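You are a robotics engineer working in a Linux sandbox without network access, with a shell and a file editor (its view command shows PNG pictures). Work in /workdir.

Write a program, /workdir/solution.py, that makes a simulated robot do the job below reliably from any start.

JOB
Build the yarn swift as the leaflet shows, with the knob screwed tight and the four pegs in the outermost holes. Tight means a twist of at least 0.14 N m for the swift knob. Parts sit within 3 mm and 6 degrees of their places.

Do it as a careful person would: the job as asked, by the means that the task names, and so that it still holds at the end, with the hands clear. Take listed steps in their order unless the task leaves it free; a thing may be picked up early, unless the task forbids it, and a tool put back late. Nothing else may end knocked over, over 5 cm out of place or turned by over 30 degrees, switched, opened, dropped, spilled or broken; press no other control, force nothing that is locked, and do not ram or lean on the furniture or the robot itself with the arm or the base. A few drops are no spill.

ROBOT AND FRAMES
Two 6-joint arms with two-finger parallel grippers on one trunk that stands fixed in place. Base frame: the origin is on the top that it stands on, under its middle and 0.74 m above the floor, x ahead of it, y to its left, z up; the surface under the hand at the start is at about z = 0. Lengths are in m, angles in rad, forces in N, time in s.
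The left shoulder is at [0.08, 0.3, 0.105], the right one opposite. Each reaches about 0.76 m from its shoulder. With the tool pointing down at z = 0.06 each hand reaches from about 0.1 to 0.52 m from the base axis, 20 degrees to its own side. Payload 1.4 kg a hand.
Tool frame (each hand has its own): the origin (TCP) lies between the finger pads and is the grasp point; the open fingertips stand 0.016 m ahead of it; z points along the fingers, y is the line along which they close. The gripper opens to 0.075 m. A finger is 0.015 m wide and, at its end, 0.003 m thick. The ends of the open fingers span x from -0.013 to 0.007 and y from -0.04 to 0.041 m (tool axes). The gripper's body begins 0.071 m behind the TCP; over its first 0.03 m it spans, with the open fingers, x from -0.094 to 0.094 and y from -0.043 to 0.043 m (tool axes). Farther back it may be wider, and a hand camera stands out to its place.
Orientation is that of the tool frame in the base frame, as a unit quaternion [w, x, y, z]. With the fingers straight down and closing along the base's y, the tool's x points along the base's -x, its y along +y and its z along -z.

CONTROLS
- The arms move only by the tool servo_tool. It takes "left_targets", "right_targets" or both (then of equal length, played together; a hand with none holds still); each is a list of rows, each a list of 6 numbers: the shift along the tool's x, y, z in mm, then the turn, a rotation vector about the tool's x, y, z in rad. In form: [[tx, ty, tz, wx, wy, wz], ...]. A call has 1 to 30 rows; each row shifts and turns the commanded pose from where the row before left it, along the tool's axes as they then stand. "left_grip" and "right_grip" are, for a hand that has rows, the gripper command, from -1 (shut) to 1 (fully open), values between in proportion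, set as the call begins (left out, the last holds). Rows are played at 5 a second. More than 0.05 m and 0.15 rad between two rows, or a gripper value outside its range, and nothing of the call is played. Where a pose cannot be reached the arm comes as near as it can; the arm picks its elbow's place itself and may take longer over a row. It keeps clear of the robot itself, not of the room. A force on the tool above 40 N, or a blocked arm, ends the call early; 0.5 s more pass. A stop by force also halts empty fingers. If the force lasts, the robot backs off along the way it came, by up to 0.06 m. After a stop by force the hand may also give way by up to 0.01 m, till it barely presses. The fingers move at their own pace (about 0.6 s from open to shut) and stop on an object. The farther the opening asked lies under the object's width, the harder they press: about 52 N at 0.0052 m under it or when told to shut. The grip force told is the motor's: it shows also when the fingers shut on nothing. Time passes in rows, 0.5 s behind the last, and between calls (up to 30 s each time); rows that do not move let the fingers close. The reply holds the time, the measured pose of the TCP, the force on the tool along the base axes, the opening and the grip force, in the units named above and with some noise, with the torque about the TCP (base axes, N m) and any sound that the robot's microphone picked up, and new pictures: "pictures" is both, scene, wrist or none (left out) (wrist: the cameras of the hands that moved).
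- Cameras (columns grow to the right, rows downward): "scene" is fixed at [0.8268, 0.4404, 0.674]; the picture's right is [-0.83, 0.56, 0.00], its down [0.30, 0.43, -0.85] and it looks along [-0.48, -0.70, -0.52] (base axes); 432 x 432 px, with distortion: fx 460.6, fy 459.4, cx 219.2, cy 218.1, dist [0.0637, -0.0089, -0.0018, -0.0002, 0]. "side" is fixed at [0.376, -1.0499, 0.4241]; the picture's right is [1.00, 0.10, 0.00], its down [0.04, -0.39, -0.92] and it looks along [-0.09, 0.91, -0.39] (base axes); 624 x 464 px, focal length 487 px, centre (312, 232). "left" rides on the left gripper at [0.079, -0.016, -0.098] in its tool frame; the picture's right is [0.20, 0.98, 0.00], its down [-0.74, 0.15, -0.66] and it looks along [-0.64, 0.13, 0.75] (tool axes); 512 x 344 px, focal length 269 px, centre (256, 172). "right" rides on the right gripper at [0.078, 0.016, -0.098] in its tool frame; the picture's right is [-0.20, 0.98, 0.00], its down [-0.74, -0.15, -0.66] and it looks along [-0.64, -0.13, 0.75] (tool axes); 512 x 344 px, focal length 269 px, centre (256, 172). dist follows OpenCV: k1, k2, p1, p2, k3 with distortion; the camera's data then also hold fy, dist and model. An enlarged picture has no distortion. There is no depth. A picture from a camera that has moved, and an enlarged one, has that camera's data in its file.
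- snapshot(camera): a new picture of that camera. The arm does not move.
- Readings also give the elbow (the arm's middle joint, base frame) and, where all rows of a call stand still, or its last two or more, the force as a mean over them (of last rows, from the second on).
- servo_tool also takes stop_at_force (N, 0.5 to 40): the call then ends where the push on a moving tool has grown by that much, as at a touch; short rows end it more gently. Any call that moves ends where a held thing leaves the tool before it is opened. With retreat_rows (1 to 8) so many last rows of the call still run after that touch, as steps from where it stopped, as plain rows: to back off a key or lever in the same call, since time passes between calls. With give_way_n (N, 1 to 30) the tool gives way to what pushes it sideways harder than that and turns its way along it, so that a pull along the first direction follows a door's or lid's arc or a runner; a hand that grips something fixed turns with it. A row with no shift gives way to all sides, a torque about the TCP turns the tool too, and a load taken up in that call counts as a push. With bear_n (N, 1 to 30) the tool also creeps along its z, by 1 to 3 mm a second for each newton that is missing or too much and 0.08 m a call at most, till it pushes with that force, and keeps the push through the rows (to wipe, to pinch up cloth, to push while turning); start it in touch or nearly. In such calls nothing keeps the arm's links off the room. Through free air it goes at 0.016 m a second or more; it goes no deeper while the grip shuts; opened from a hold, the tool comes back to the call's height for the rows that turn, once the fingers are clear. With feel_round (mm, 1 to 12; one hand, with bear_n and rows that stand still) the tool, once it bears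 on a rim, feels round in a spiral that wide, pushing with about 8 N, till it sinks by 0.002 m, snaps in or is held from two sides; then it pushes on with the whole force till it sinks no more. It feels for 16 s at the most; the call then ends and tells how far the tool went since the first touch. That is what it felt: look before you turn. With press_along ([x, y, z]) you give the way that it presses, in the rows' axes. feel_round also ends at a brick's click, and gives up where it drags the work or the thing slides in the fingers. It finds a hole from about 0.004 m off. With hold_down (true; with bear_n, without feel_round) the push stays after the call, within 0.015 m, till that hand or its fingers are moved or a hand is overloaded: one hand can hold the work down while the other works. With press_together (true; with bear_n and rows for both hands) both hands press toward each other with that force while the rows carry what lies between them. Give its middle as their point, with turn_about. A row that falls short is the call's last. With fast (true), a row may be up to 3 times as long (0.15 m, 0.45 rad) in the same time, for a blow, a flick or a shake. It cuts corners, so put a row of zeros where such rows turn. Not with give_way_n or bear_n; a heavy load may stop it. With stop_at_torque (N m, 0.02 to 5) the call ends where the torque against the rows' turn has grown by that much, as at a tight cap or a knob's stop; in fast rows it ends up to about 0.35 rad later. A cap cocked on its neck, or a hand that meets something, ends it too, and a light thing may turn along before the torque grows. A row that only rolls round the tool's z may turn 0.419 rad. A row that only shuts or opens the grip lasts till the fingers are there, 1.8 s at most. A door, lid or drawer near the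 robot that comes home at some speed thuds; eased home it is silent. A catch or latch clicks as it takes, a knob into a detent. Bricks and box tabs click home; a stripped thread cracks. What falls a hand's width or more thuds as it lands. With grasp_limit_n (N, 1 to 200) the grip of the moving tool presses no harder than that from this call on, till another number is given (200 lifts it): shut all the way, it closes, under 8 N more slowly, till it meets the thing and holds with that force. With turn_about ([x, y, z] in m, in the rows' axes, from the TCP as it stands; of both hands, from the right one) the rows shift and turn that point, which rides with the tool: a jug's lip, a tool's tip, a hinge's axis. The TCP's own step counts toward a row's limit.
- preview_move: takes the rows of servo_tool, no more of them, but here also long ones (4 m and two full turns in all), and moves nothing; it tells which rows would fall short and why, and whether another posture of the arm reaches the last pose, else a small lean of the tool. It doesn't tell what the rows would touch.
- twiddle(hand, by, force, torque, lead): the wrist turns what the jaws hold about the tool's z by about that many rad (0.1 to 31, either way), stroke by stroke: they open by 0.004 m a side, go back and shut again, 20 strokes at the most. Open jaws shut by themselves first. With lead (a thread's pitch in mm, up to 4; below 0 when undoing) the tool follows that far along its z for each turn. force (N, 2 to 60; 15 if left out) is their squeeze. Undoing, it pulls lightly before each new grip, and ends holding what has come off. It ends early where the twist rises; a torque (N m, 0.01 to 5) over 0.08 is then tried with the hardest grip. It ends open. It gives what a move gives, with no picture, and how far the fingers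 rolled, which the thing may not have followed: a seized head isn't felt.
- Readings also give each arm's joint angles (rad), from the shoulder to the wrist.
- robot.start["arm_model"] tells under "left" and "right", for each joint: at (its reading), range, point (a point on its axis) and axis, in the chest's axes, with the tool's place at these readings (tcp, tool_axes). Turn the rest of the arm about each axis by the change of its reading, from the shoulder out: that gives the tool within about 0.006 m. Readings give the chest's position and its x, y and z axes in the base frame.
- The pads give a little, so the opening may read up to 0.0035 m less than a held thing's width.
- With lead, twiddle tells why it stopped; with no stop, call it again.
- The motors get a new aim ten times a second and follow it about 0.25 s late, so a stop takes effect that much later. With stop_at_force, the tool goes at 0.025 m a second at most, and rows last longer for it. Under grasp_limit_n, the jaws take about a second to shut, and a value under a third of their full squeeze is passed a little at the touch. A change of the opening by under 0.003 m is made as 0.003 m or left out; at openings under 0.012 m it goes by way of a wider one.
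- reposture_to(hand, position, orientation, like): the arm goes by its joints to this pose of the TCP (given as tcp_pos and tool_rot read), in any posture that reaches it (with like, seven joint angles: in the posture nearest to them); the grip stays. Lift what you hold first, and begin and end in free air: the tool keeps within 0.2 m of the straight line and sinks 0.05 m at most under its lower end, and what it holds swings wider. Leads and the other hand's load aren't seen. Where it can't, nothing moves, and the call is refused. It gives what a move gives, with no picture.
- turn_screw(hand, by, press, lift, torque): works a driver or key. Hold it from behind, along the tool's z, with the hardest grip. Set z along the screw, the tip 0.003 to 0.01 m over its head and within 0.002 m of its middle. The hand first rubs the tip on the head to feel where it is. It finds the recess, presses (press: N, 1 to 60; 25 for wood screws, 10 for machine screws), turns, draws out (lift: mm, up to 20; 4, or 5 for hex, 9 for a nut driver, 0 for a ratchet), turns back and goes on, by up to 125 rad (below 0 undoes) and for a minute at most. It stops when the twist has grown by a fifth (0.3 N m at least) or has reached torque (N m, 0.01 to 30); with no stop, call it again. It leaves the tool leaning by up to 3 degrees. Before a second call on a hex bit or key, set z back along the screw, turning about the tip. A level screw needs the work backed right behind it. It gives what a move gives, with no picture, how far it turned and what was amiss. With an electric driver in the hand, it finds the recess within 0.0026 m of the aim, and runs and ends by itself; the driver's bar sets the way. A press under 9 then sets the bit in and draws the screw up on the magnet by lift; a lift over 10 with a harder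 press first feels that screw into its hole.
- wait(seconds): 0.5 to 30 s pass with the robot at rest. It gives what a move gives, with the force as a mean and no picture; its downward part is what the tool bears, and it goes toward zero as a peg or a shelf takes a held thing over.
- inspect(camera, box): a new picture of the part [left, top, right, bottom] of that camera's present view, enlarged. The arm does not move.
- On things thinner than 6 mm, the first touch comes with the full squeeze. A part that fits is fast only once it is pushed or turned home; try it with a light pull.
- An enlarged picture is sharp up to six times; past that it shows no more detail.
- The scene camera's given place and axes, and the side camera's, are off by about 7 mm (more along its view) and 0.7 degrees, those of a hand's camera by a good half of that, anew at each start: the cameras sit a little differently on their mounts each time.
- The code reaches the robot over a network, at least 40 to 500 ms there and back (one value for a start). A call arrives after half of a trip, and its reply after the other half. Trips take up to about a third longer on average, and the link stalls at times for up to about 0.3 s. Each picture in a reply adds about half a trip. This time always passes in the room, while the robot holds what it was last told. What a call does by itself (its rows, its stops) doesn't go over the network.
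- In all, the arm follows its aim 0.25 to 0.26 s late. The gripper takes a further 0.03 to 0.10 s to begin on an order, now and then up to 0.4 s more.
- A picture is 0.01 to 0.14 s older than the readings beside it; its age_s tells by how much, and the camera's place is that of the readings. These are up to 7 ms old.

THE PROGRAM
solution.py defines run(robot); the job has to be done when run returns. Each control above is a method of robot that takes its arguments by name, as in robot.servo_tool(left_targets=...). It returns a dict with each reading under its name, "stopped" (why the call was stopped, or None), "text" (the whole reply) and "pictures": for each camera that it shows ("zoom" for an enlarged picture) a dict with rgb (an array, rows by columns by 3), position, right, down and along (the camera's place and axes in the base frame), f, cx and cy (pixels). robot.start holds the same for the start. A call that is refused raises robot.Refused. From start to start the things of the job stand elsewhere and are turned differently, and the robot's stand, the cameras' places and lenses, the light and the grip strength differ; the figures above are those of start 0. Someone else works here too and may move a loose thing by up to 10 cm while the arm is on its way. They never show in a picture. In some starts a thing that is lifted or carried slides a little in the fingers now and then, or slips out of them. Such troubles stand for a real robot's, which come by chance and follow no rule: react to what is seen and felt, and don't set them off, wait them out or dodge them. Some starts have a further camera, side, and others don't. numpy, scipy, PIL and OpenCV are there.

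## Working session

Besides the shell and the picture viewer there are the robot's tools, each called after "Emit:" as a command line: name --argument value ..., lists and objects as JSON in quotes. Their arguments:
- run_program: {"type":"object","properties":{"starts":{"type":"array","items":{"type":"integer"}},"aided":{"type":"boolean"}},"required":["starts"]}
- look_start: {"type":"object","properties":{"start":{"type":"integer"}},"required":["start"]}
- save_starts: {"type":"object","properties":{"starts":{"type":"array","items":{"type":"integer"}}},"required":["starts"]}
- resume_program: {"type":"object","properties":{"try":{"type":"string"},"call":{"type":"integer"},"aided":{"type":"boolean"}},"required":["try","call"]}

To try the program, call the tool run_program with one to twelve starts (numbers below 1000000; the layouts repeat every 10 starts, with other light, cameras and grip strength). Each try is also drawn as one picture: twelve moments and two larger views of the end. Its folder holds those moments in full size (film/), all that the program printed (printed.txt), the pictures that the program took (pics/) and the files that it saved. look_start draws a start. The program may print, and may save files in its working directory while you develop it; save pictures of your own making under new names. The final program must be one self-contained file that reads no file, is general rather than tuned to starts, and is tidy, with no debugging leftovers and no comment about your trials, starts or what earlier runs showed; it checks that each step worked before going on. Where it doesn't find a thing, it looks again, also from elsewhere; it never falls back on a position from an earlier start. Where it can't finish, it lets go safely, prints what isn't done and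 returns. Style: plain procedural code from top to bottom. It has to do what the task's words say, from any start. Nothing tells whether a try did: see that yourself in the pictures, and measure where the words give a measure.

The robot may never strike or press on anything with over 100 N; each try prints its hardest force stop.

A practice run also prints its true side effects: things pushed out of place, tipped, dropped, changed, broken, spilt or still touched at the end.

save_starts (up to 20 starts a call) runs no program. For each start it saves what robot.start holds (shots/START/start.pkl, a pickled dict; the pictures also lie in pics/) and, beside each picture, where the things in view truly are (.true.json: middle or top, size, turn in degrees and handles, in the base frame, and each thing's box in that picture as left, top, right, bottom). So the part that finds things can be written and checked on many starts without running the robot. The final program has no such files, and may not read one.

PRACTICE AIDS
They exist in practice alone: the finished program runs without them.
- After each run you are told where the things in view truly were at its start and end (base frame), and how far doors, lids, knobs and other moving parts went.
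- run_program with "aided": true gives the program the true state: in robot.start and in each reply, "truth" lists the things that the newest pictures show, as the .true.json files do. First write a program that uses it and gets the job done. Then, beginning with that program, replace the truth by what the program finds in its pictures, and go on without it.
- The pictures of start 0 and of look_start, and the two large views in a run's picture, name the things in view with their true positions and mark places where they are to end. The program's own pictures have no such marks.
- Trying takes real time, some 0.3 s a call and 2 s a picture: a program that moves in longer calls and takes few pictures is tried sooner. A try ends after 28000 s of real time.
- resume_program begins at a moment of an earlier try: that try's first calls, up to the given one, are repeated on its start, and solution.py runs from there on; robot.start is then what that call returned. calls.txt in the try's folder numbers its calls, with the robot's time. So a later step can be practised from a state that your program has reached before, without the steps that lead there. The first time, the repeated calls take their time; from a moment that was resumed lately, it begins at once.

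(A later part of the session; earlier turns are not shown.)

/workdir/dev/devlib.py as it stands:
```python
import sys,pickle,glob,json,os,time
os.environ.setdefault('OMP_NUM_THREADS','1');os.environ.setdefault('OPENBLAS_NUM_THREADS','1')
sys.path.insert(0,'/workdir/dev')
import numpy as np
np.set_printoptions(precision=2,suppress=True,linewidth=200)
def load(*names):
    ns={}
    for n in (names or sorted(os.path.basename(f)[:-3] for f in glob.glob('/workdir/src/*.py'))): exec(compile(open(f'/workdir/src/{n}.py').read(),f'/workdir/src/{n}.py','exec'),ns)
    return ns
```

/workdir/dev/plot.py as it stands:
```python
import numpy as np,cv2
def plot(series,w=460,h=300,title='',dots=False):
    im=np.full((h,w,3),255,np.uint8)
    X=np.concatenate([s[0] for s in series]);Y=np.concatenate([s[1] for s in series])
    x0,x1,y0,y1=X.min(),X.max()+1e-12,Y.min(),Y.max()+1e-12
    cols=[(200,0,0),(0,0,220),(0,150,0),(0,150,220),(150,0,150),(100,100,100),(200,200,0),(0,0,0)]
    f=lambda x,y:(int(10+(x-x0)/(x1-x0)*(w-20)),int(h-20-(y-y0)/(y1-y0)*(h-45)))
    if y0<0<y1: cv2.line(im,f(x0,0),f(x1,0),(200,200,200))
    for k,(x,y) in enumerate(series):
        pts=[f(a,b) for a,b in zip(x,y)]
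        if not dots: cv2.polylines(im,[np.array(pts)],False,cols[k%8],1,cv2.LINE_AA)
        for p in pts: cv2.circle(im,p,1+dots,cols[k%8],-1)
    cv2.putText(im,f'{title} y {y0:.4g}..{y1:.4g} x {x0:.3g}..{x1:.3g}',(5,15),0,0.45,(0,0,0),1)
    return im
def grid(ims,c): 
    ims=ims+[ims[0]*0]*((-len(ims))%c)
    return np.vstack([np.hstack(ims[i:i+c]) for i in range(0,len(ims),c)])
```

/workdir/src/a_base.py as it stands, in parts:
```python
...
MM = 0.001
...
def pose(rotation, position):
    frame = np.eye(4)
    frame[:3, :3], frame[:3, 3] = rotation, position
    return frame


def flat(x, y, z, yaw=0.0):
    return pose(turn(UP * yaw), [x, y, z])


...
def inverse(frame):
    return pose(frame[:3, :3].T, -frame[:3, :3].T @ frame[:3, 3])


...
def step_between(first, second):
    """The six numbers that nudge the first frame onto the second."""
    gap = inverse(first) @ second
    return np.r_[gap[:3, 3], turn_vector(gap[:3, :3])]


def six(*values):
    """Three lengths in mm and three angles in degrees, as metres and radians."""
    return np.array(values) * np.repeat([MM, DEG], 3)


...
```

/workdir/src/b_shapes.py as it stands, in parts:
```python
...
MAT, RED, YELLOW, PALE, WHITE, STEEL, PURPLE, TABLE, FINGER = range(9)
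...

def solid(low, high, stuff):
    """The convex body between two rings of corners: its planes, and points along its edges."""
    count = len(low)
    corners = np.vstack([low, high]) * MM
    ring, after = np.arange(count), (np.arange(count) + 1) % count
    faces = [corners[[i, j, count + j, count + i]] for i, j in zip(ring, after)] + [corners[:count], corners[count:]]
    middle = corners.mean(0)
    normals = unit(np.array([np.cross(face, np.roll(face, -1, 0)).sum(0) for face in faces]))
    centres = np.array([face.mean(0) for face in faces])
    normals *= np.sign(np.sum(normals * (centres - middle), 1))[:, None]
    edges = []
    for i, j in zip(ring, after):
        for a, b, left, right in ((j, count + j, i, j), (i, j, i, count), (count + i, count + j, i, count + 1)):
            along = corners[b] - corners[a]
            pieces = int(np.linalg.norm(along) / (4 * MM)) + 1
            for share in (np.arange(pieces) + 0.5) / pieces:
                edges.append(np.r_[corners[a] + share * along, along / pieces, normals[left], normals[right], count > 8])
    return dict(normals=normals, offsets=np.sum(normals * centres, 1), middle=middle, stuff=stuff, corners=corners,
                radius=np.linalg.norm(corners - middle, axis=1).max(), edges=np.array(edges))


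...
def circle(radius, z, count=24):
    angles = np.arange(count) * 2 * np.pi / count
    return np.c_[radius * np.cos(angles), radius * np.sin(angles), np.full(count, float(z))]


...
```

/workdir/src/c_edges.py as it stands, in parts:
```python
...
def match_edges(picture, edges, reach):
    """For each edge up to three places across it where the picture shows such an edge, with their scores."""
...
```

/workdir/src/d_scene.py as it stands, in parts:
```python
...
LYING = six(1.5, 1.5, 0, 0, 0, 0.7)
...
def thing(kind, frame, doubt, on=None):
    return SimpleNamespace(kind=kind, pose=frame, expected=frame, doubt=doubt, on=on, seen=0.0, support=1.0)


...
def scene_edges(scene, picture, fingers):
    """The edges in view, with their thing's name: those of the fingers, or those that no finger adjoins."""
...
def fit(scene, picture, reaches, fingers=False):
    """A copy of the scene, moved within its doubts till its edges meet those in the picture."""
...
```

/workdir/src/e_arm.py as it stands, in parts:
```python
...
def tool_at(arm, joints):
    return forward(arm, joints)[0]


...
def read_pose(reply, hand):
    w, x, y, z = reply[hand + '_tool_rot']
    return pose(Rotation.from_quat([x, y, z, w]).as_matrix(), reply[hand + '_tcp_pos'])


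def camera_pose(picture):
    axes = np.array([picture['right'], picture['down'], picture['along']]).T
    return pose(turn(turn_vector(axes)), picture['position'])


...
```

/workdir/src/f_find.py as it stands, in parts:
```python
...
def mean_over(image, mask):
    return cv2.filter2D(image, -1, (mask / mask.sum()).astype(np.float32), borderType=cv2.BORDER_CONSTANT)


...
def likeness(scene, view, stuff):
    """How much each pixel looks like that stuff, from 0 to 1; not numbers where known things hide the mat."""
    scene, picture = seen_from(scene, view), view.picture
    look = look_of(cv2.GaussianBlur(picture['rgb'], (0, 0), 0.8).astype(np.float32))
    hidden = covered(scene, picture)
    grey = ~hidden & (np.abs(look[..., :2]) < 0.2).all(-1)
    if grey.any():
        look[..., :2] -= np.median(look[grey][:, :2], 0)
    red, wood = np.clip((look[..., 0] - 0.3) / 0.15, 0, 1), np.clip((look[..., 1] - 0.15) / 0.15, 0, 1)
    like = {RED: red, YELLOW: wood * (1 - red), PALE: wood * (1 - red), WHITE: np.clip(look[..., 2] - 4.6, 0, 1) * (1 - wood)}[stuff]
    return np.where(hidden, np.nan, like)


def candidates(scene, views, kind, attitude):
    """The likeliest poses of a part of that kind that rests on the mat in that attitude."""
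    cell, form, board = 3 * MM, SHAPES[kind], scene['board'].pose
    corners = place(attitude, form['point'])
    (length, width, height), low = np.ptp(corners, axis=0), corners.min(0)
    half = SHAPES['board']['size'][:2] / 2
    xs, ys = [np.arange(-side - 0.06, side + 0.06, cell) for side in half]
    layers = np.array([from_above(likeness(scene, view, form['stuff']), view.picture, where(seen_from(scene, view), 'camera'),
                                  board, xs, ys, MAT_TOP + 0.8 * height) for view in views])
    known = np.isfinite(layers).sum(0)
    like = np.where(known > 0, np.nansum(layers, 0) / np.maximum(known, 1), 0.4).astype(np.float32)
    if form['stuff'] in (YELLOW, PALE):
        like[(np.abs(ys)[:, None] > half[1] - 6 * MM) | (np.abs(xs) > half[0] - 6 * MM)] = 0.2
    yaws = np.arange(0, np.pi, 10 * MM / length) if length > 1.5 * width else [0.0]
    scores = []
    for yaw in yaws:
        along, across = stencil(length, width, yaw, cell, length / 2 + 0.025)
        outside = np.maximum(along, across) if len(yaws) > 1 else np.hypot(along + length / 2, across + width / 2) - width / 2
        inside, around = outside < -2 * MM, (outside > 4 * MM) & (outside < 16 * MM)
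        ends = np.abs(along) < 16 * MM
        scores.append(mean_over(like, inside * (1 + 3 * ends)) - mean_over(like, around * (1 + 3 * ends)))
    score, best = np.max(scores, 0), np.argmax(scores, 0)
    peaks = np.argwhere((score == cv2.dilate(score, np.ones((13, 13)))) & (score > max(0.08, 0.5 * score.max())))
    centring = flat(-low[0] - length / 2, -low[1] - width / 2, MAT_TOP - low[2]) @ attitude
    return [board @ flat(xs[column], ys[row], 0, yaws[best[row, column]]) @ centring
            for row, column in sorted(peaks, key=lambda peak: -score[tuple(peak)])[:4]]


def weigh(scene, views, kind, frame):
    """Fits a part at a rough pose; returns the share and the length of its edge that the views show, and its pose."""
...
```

View /workdir/pics/a.png

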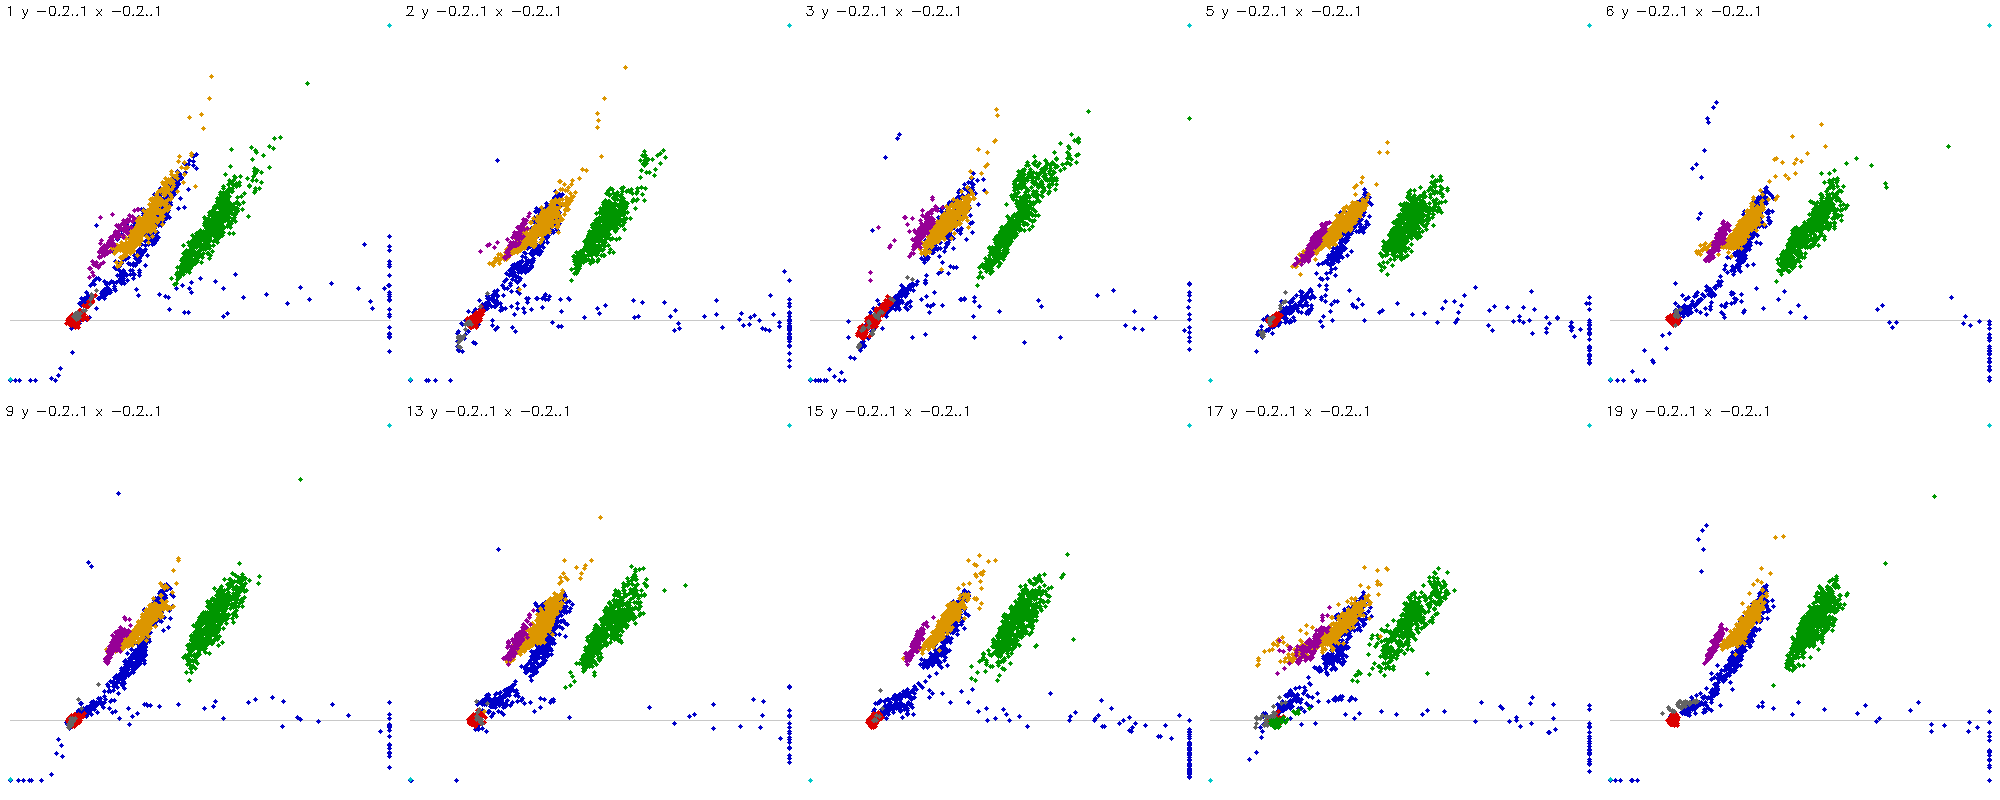

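```bash
cd /workdir && python - <<'E'
s=open('src/b_shapes.py').read()
a=s.index("LOOKS = ");b=s.index("\n\n\ndef solid")
s=s[:a]+"""LOOKS = np.array([[0, 0, 0], [0.43, 0.32, -0.2], [0.22, 0.32, 0.1], [0.14, 0.27, 0.05], [0, 0, 0.35], [0, 0, 0.3],
                  [0.25, -0.35, -0.3], [0.23, 0.29, -0.1], [0, 0, -0.9]])"""+s[b:]
open('src/b_shapes.py','w').write(s)
s=open('src/f_find.py').read()
s=s.replace("""        look[..., :2] -= np.median(look[grey][:, :2], 0)
    red, wood = np.clip((look[..., 0] - 0.3) / 0.15, 0, 1), np.clip((look[..., 1] - 0.15) / 0.15, 0, 1)
    like = {RED: red, YELLOW: wood * (1 - red), PALE: wood * (1 - red), WHITE: np.clip(look[..., 2] - 4.6, 0, 1) * (1 - wood)}[stuff]
""","""        look -= np.median(look[grey], 0)
    wood = np.clip((look[..., 1] - 0.08) / 0.12, 0, 1)
    red = np.clip((look[..., 0] - 0.55 * look[..., 1] - 0.11) / 0.08, 0, 1)
    white = np.clip(0.4 + look[..., 2] / 0.6, 0, 1)
    like = red * wood if stuff == RED else white * (1 - wood) if stuff == WHITE else wood * (1 - red)
""")
s=s.replace("MAT_TOP + 0.8 * height)","MAT_TOP + 10 * MM)").replace("(length, width, height), low","(length, width, _), low")
s=s.replace("""    if form['stuff'] in (YELLOW, PALE):
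        like[(np.abs(ys)[:, None] > half[1] - 6 * MM) | (np.abs(xs) > half[0] - 6 * MM)] = 0.2
""","""    like[(np.abs(ys)[:, None] > half[1] - 6 * MM) | (np.abs(xs) > half[0] - 6 * MM)] = 0.4
""")
s=s.replace("""        scores.append(mean_over(like, inside * (1 + 3 * ends)) - mean_over(like, around * (1 + 3 * ends)))
""","""        against = around * (1 + 3 * ends) + 100 * (kind == 'spacer') * (outside < 4 * MM - width / 2)
        scores.append(mean_over(like, inside * (1 + 3 * ends)) - mean_over(like, against))
""")
s+='''def find_part(scene, views, name, kind):
    """Puts a part into the scene where the views show it best; returns whether they do."""
    twin = {'foot': 'cross foot', 'cross foot': 'foot', 'lower arm': 'upper arm', 'upper arm': 'lower arm'}.get(kind)
    best = 0.6
    for frame in candidates(scene, views, kind, np.eye(4)):
        share, gain, fitted = weigh(scene, views, kind, frame)
        if share > best and (not twin or gain > weigh(scene, views, twin, fitted)[1]):
            best, found = share, fitted
        if best > 0.8:
            break
    if best > 0.6:
        scene[name] = thing(kind, found, LYING)
    return best


'''
open('src/f_find.py','w').write(s)
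E
cat > dev/t8.py <<'E'
from devlib import *
NS=load();globals().update(NS)
out=pickle.load(open('dev/surv.pkl','rb'))
for s,(scene,arm,bias,views) in out.items():
    t=time.time()
    for v in views:
        v.hand={n:copy(scene[n]) for n in ('hand','finger -','finger +')};v.hand['hand']=thing(None,tool_at(arm,v.joints+bias),six(3,3,3,.7,.7,.7))
    B=scene['board'].pose;print(s,end=': ')
    for k in ('lower arm','upper arm','foot','cross foot','rack','knob','spacer'):
        c=candidates(scene,views,k,np.eye(4))
        b=find_part(scene,views,k,k)
        if k in scene: print(k,len(c),(inverse(B)@scene[k].pose)[:2,3].round(3)*1000,round(b,2),round(min(np.linalg.norm(x[:3,3]-scene[k].pose[:3,3]) for x in c)*1000),end='; ')
        else: print(k,'MISSING',[(inverse(B)@x)[:2,3]*1000 for x in c],end='; ')
        if k=='rack':
            for i,x in enumerate((-82.5,-27.5,27.5,82.5)):
                w=weigh(scene,views,'peg',scene[k].pose@flat(x*MM,0,0.002));scene[f'peg {i}']=thing('peg',w[2],LYING)
    print(round(time.time()-t))
E
python dev/t8.py 2>&1
```

```text
1: lower arm 4 [ 15. -71.] 0.93 3; upper arm 4 [  16. -134.] 0.9 4; foot 3 [-0. 55.] 0.98 1; cross foot 1 [-239.   30.] 0.91 3; rack 4 [275. -13.] 0.82 6; knob 1 [176.  81.] 0.86 5; spacer 1 [-165.  110.] 0.93 3; 12
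2: lower arm 4 [ 14. -75.] 0.98 2; upper arm 4 [  15. -138.] 0.98 7; foot 3 [-1. 54.] 0.97 1; cross foot 1 [-240.   30.] 0.93 3; rack 3 [274. -17.] 0.83 4; knob 1 [174.  80.] 0.93 1; spacer 1 [-165.  110.] 0.97 2; 12
3: lower arm 4 [ 15. -76.] 0.99 2; upper arm 4 [  16. -139.] 0.99 8; foot 3 [-1. 54.] 0.98 2; cross foot 1 [-240.   30.] 0.93 3; rack 3 [275. -17.] 0.75 4; knob 1 [175.  79.] 0.91 0; spacer 2 [-164.  110.] 0.94 1; 12
5: lower arm 4 [ 16. -76.] 0.99 2; upper arm 4 [  16. -139.] 0.99 8; foot 3 [-0. 53.] 0.98 2; cross foot 1 [-239.   30.] 0.96 3; rack 3 [275. -18.] 0.87 4; knob 1 [175.  79.] 0.92 0; spacer 1 [-165.  110.] 0.97 1; 11
6: lower arm 4 [ 15. -77.] 0.99 3; upper arm 4 [  15. -140.] 0.99 9; foot 3 [-0. 54.] 0.98 2; cross foot 1 [-240.   30.] 0.96 3; rack 4 [275. -18.] 0.82 4; knob 1 [175.  79.] 0.9 0; spacer 1 [-165.  110.] 0.97 2; 12
9: lower arm 4 [ 15. -77.] 0.99 3; upper arm 4 [  15. -139.] 0.99 8; foot 3 [ 1. 54.] 0.97 1; cross foot 1 [-239.   30.] 0.93 3; rack 3 [275. -17.] 0.84 4; knob 1 [175.  79.] 0.9 0; spacer 1 [-164.  110.] 0.98 1; 12
13: lower arm 4 [ 15. -77.] 0.99 3; upper arm 4 [  16. -140.] 0.99 9; foot 3 [ 0. 53.] 0.98 3; cross foot 2 [-240.   30.] 0.97 3; rack 3 [275. -17.] 0.82 4; knob 1 [175.  79.] 0.89 0; spacer 1 [-165.  110.] 0.97 1; 12
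15: lower arm 4 [ 16. -74.] 0.99 0; upper arm 4 [  16. -137.] 0.99 9; foot 3 [ 0. 55.] 0.98 2; cross foot 1 [-239.   30.] 0.98 3; rack 3 [275. -17.] 0.85 5; knob 1 [176.  80.] 0.93 1; spacer 1 [-164.  110.] 0.96 1; 12
17: lower arm 4 [ 15. -71.] 0.99 3; upper arm 4 [  15. -135.] 0.84 5; foot 2 [-44.  30.] 0.98 1; cross foot 1 [-240.   30.] 0.97 3; rack 3 [275. -16.] 0.87 5; knob 1 [175.  81.] 0.94 2; spacer 1 [-165.  110.] 0.97 2; 13
19: lower arm 4 [ 15. -72.] 0.99 2; upper arm 4 [  14. -137.] 0.91 6; foot 3 [ 0. 55.] 0.97 1; cross foot 1 [-240.   30.] 0.97 3; rack 3 [275. -17.] 0.84 5; knob 1 [175.  80.] 0.89 1; spacer 1 [-165.  110.] 0.97 1; 12
```

```bash
cd /workdir && cat > dev/t10.py <<'E'
from devlib import *
NS=load();globals().update(NS)
from plot import *
out=pickle.load(open('dev/surv.pkl','rb'));ims=[]
for s in (13,9):
    scene,arm,bias,views=out[s]
    p={**views[0].picture,'rgb':np.sort([v.picture['rgb'] for v in views],0)[-2]}
    e=scene_edges({n:scene[n] for n in ('hand','camera','finger -','finger +')},p,True)
    im=cv2.resize(p['rgb'][100:,:,::-1],None,fx=3,fy=3,interpolation=cv2.INTER_CUBIC)
    for px in e['pixel']: cv2.circle(im,tuple(int(v) for v in ((px-[0,100]+.5)*3)),2,(0,255,0),-1)
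    ims.append(im)
cv2.imwrite('pics/a.png',grid(ims,1))
E
python dev/t10.py
```

```text
(no output)
```

View /workdir/pics/a.png

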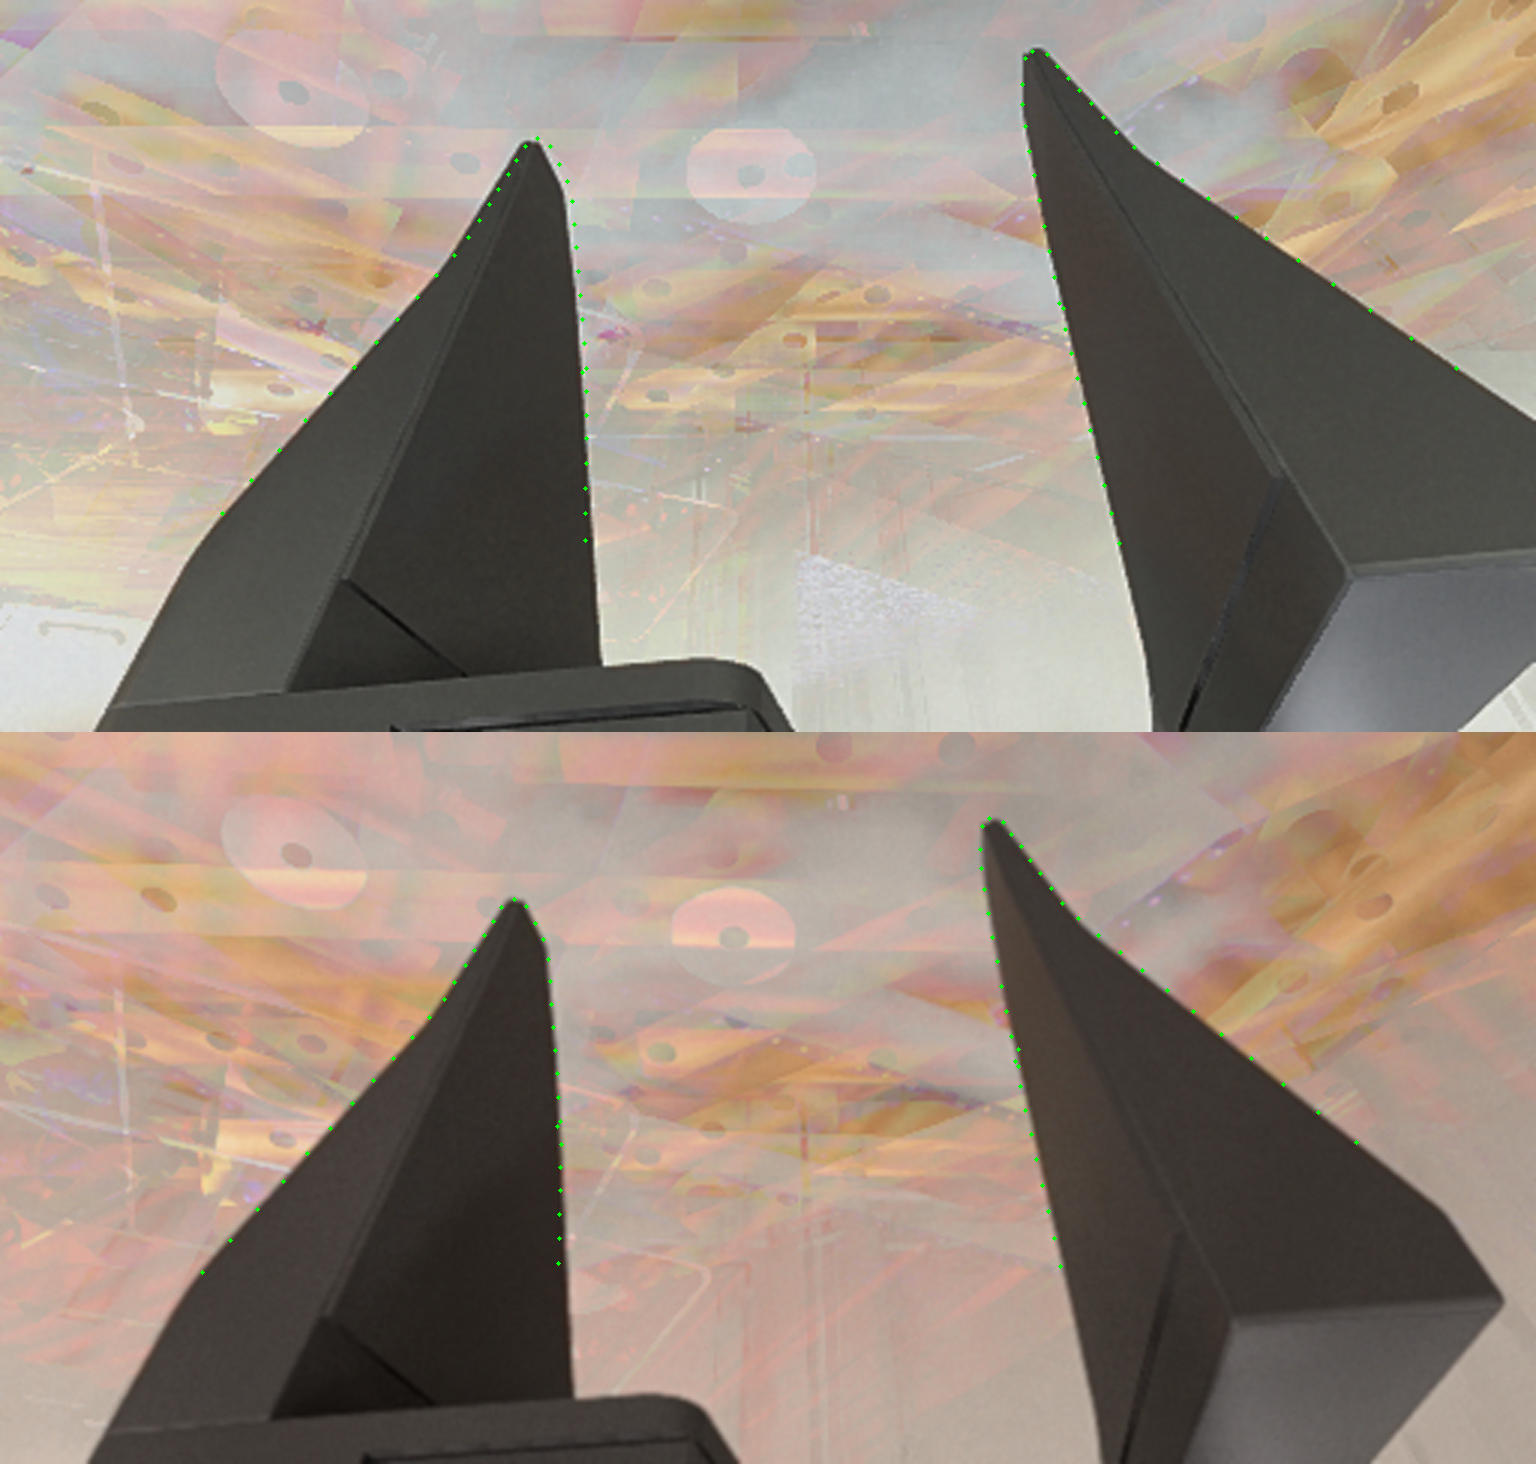

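```bash
cd /workdir && cat > dev/t10.py <<'E'
from devlib import *
NS=load();globals().update(NS)
out=pickle.load(open('dev/surv.pkl','rb'));ims=[]
for s in (13,9,17,2):
    scene,arm,bias,views=out[s]
    p={**views[0].picture,'rgb':np.sort([v.picture['rgb'] for v in views],0)[-2]}
    X=inverse(read_pose(views[0].reply,'right'))@camera_pose(views[0].picture);print(s,p['f'],X[:3,3]*1000,views[0].reply['right_width'])
    for d in ((3,3,3,.25,.25,.25),(3,3,5,.5,.5,.5),(5,5,5,1,1,1)):
      for re in ((6,4,3),(16,12,8,6,4,3)):
        h={n:copy(scene[n]) for n in ('hand','camera','finger -','finger +')};h['camera'].doubt=six(*d);h['camera'].expected=X
        h=fit(h,p,re,True);e=scene_edges(h,p,True);o,sc=match_edges(p,e,4);o=o[np.arange(len(o)),abs(o).argmin(1)]
        print('  ',step_between(X,h['camera'].pose)/six(1,1,1,1,1,1),(inverse(h['camera'].pose)[:3,3]-inverse(X)[:3,3])*1000,np.abs(o).mean().round(2))
E
python dev/t10.py
```

```text
13 268.8 [ 78.74  16.31 -96.75] 0.0751
   [-2.12  0.61  9.18 -0.   -0.02  0.03] [ 2.16 -0.62 -9.18] 0.72
   [-2.12  0.61  9.17 -0.   -0.02  0.03] [ 2.16 -0.62 -9.18] 0.72
   [-1.8  -0.22 10.69 -0.15  0.02  0.32] [  1.75  -0.1  -10.7 ] 0.43
   [-1.8  -0.22 10.68 -0.15  0.02  0.31] [  1.75  -0.1  -10.69] 0.43
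   [-1.83 -0.51 10.75 -0.33  0.06  0.39] [  1.69  -0.18 -10.76] 0.42
   [-1.82 -0.52 10.75 -0.34  0.06  0.39] [  1.69  -0.18 -10.77] 0.42
9 268.8 [ 79.08  16.17 -96.07] 0.075
   [ 2.92 -3.09  4.48  0.04  0.03 -0.06] [-2.98  3.17 -4.48] 0.44
   [ 2.92 -3.09  4.48  0.04  0.03 -0.06] [-2.98  3.17 -4.48] 0.44
   [ 2.64 -3.05  4.79  0.15  0.11 -0.19] [-2.87  3.35 -4.8 ] 0.39
   [ 2.64 -3.05  4.79  0.15  0.11 -0.19] [-2.87  3.35 -4.8 ] 0.4
   [ 2.51 -3.03  4.85  0.19  0.15 -0.25] [-2.82  3.41 -4.86] 0.39
   [ 2.51 -3.03  4.85  0.19  0.15 -0.25] [-2.82  3.41 -4.86] 0.39
17 268.8 [ 78.67  16.36 -96.59] 0.0751
   [ 4.22 -1.22 -3.82  0.04  0.05 -0.02] [-4.33  1.32  3.82] 0.52
   [ 4.22 -1.22 -3.82  0.04  0.05 -0.02] [-4.33  1.32  3.82] 0.52
   [ 3.85 -0.97 -4.05  0.15  0.19 -0.1 ] [-4.28  1.31  4.04] 0.51
   [ 3.85 -0.97 -4.05  0.15  0.19 -0.09] [-4.28  1.31  4.04] 0.51
   [ 3.97 -0.74 -4.02  0.28  0.14 -0.12] [-4.28  1.36  4.02] 0.49
   [ 3.97 -0.73 -4.02  0.28  0.14 -0.12] [-4.28  1.36  4.02] 0.49
2 268.8 [ 78.43  16.   -97.16] 0.0749
   [ 0.52  0.61  1.36 -0.01  0.04  0.07] [-0.61 -0.64 -1.36] 0.45
   [ 0.52  0.61  1.36 -0.01  0.04  0.07] [-0.61 -0.64 -1.36] 0.45
   [ 0.46  0.45  1.38 -0.12  0.08  0.14] [-0.66 -0.7  -1.39] 0.42
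   [ 0.47  0.44  1.38 -0.12  0.08  0.14] [-0.66 -0.7  -1.39] 0.42
   [ 0.56  0.15  1.34 -0.31  0.07  0.24] [-0.73 -0.83 -1.36] 0.41
   [ 0.56  0.16  1.34 -0.31  0.07  0.24] [-0.73 -0.83 -1.36] 0.41
```

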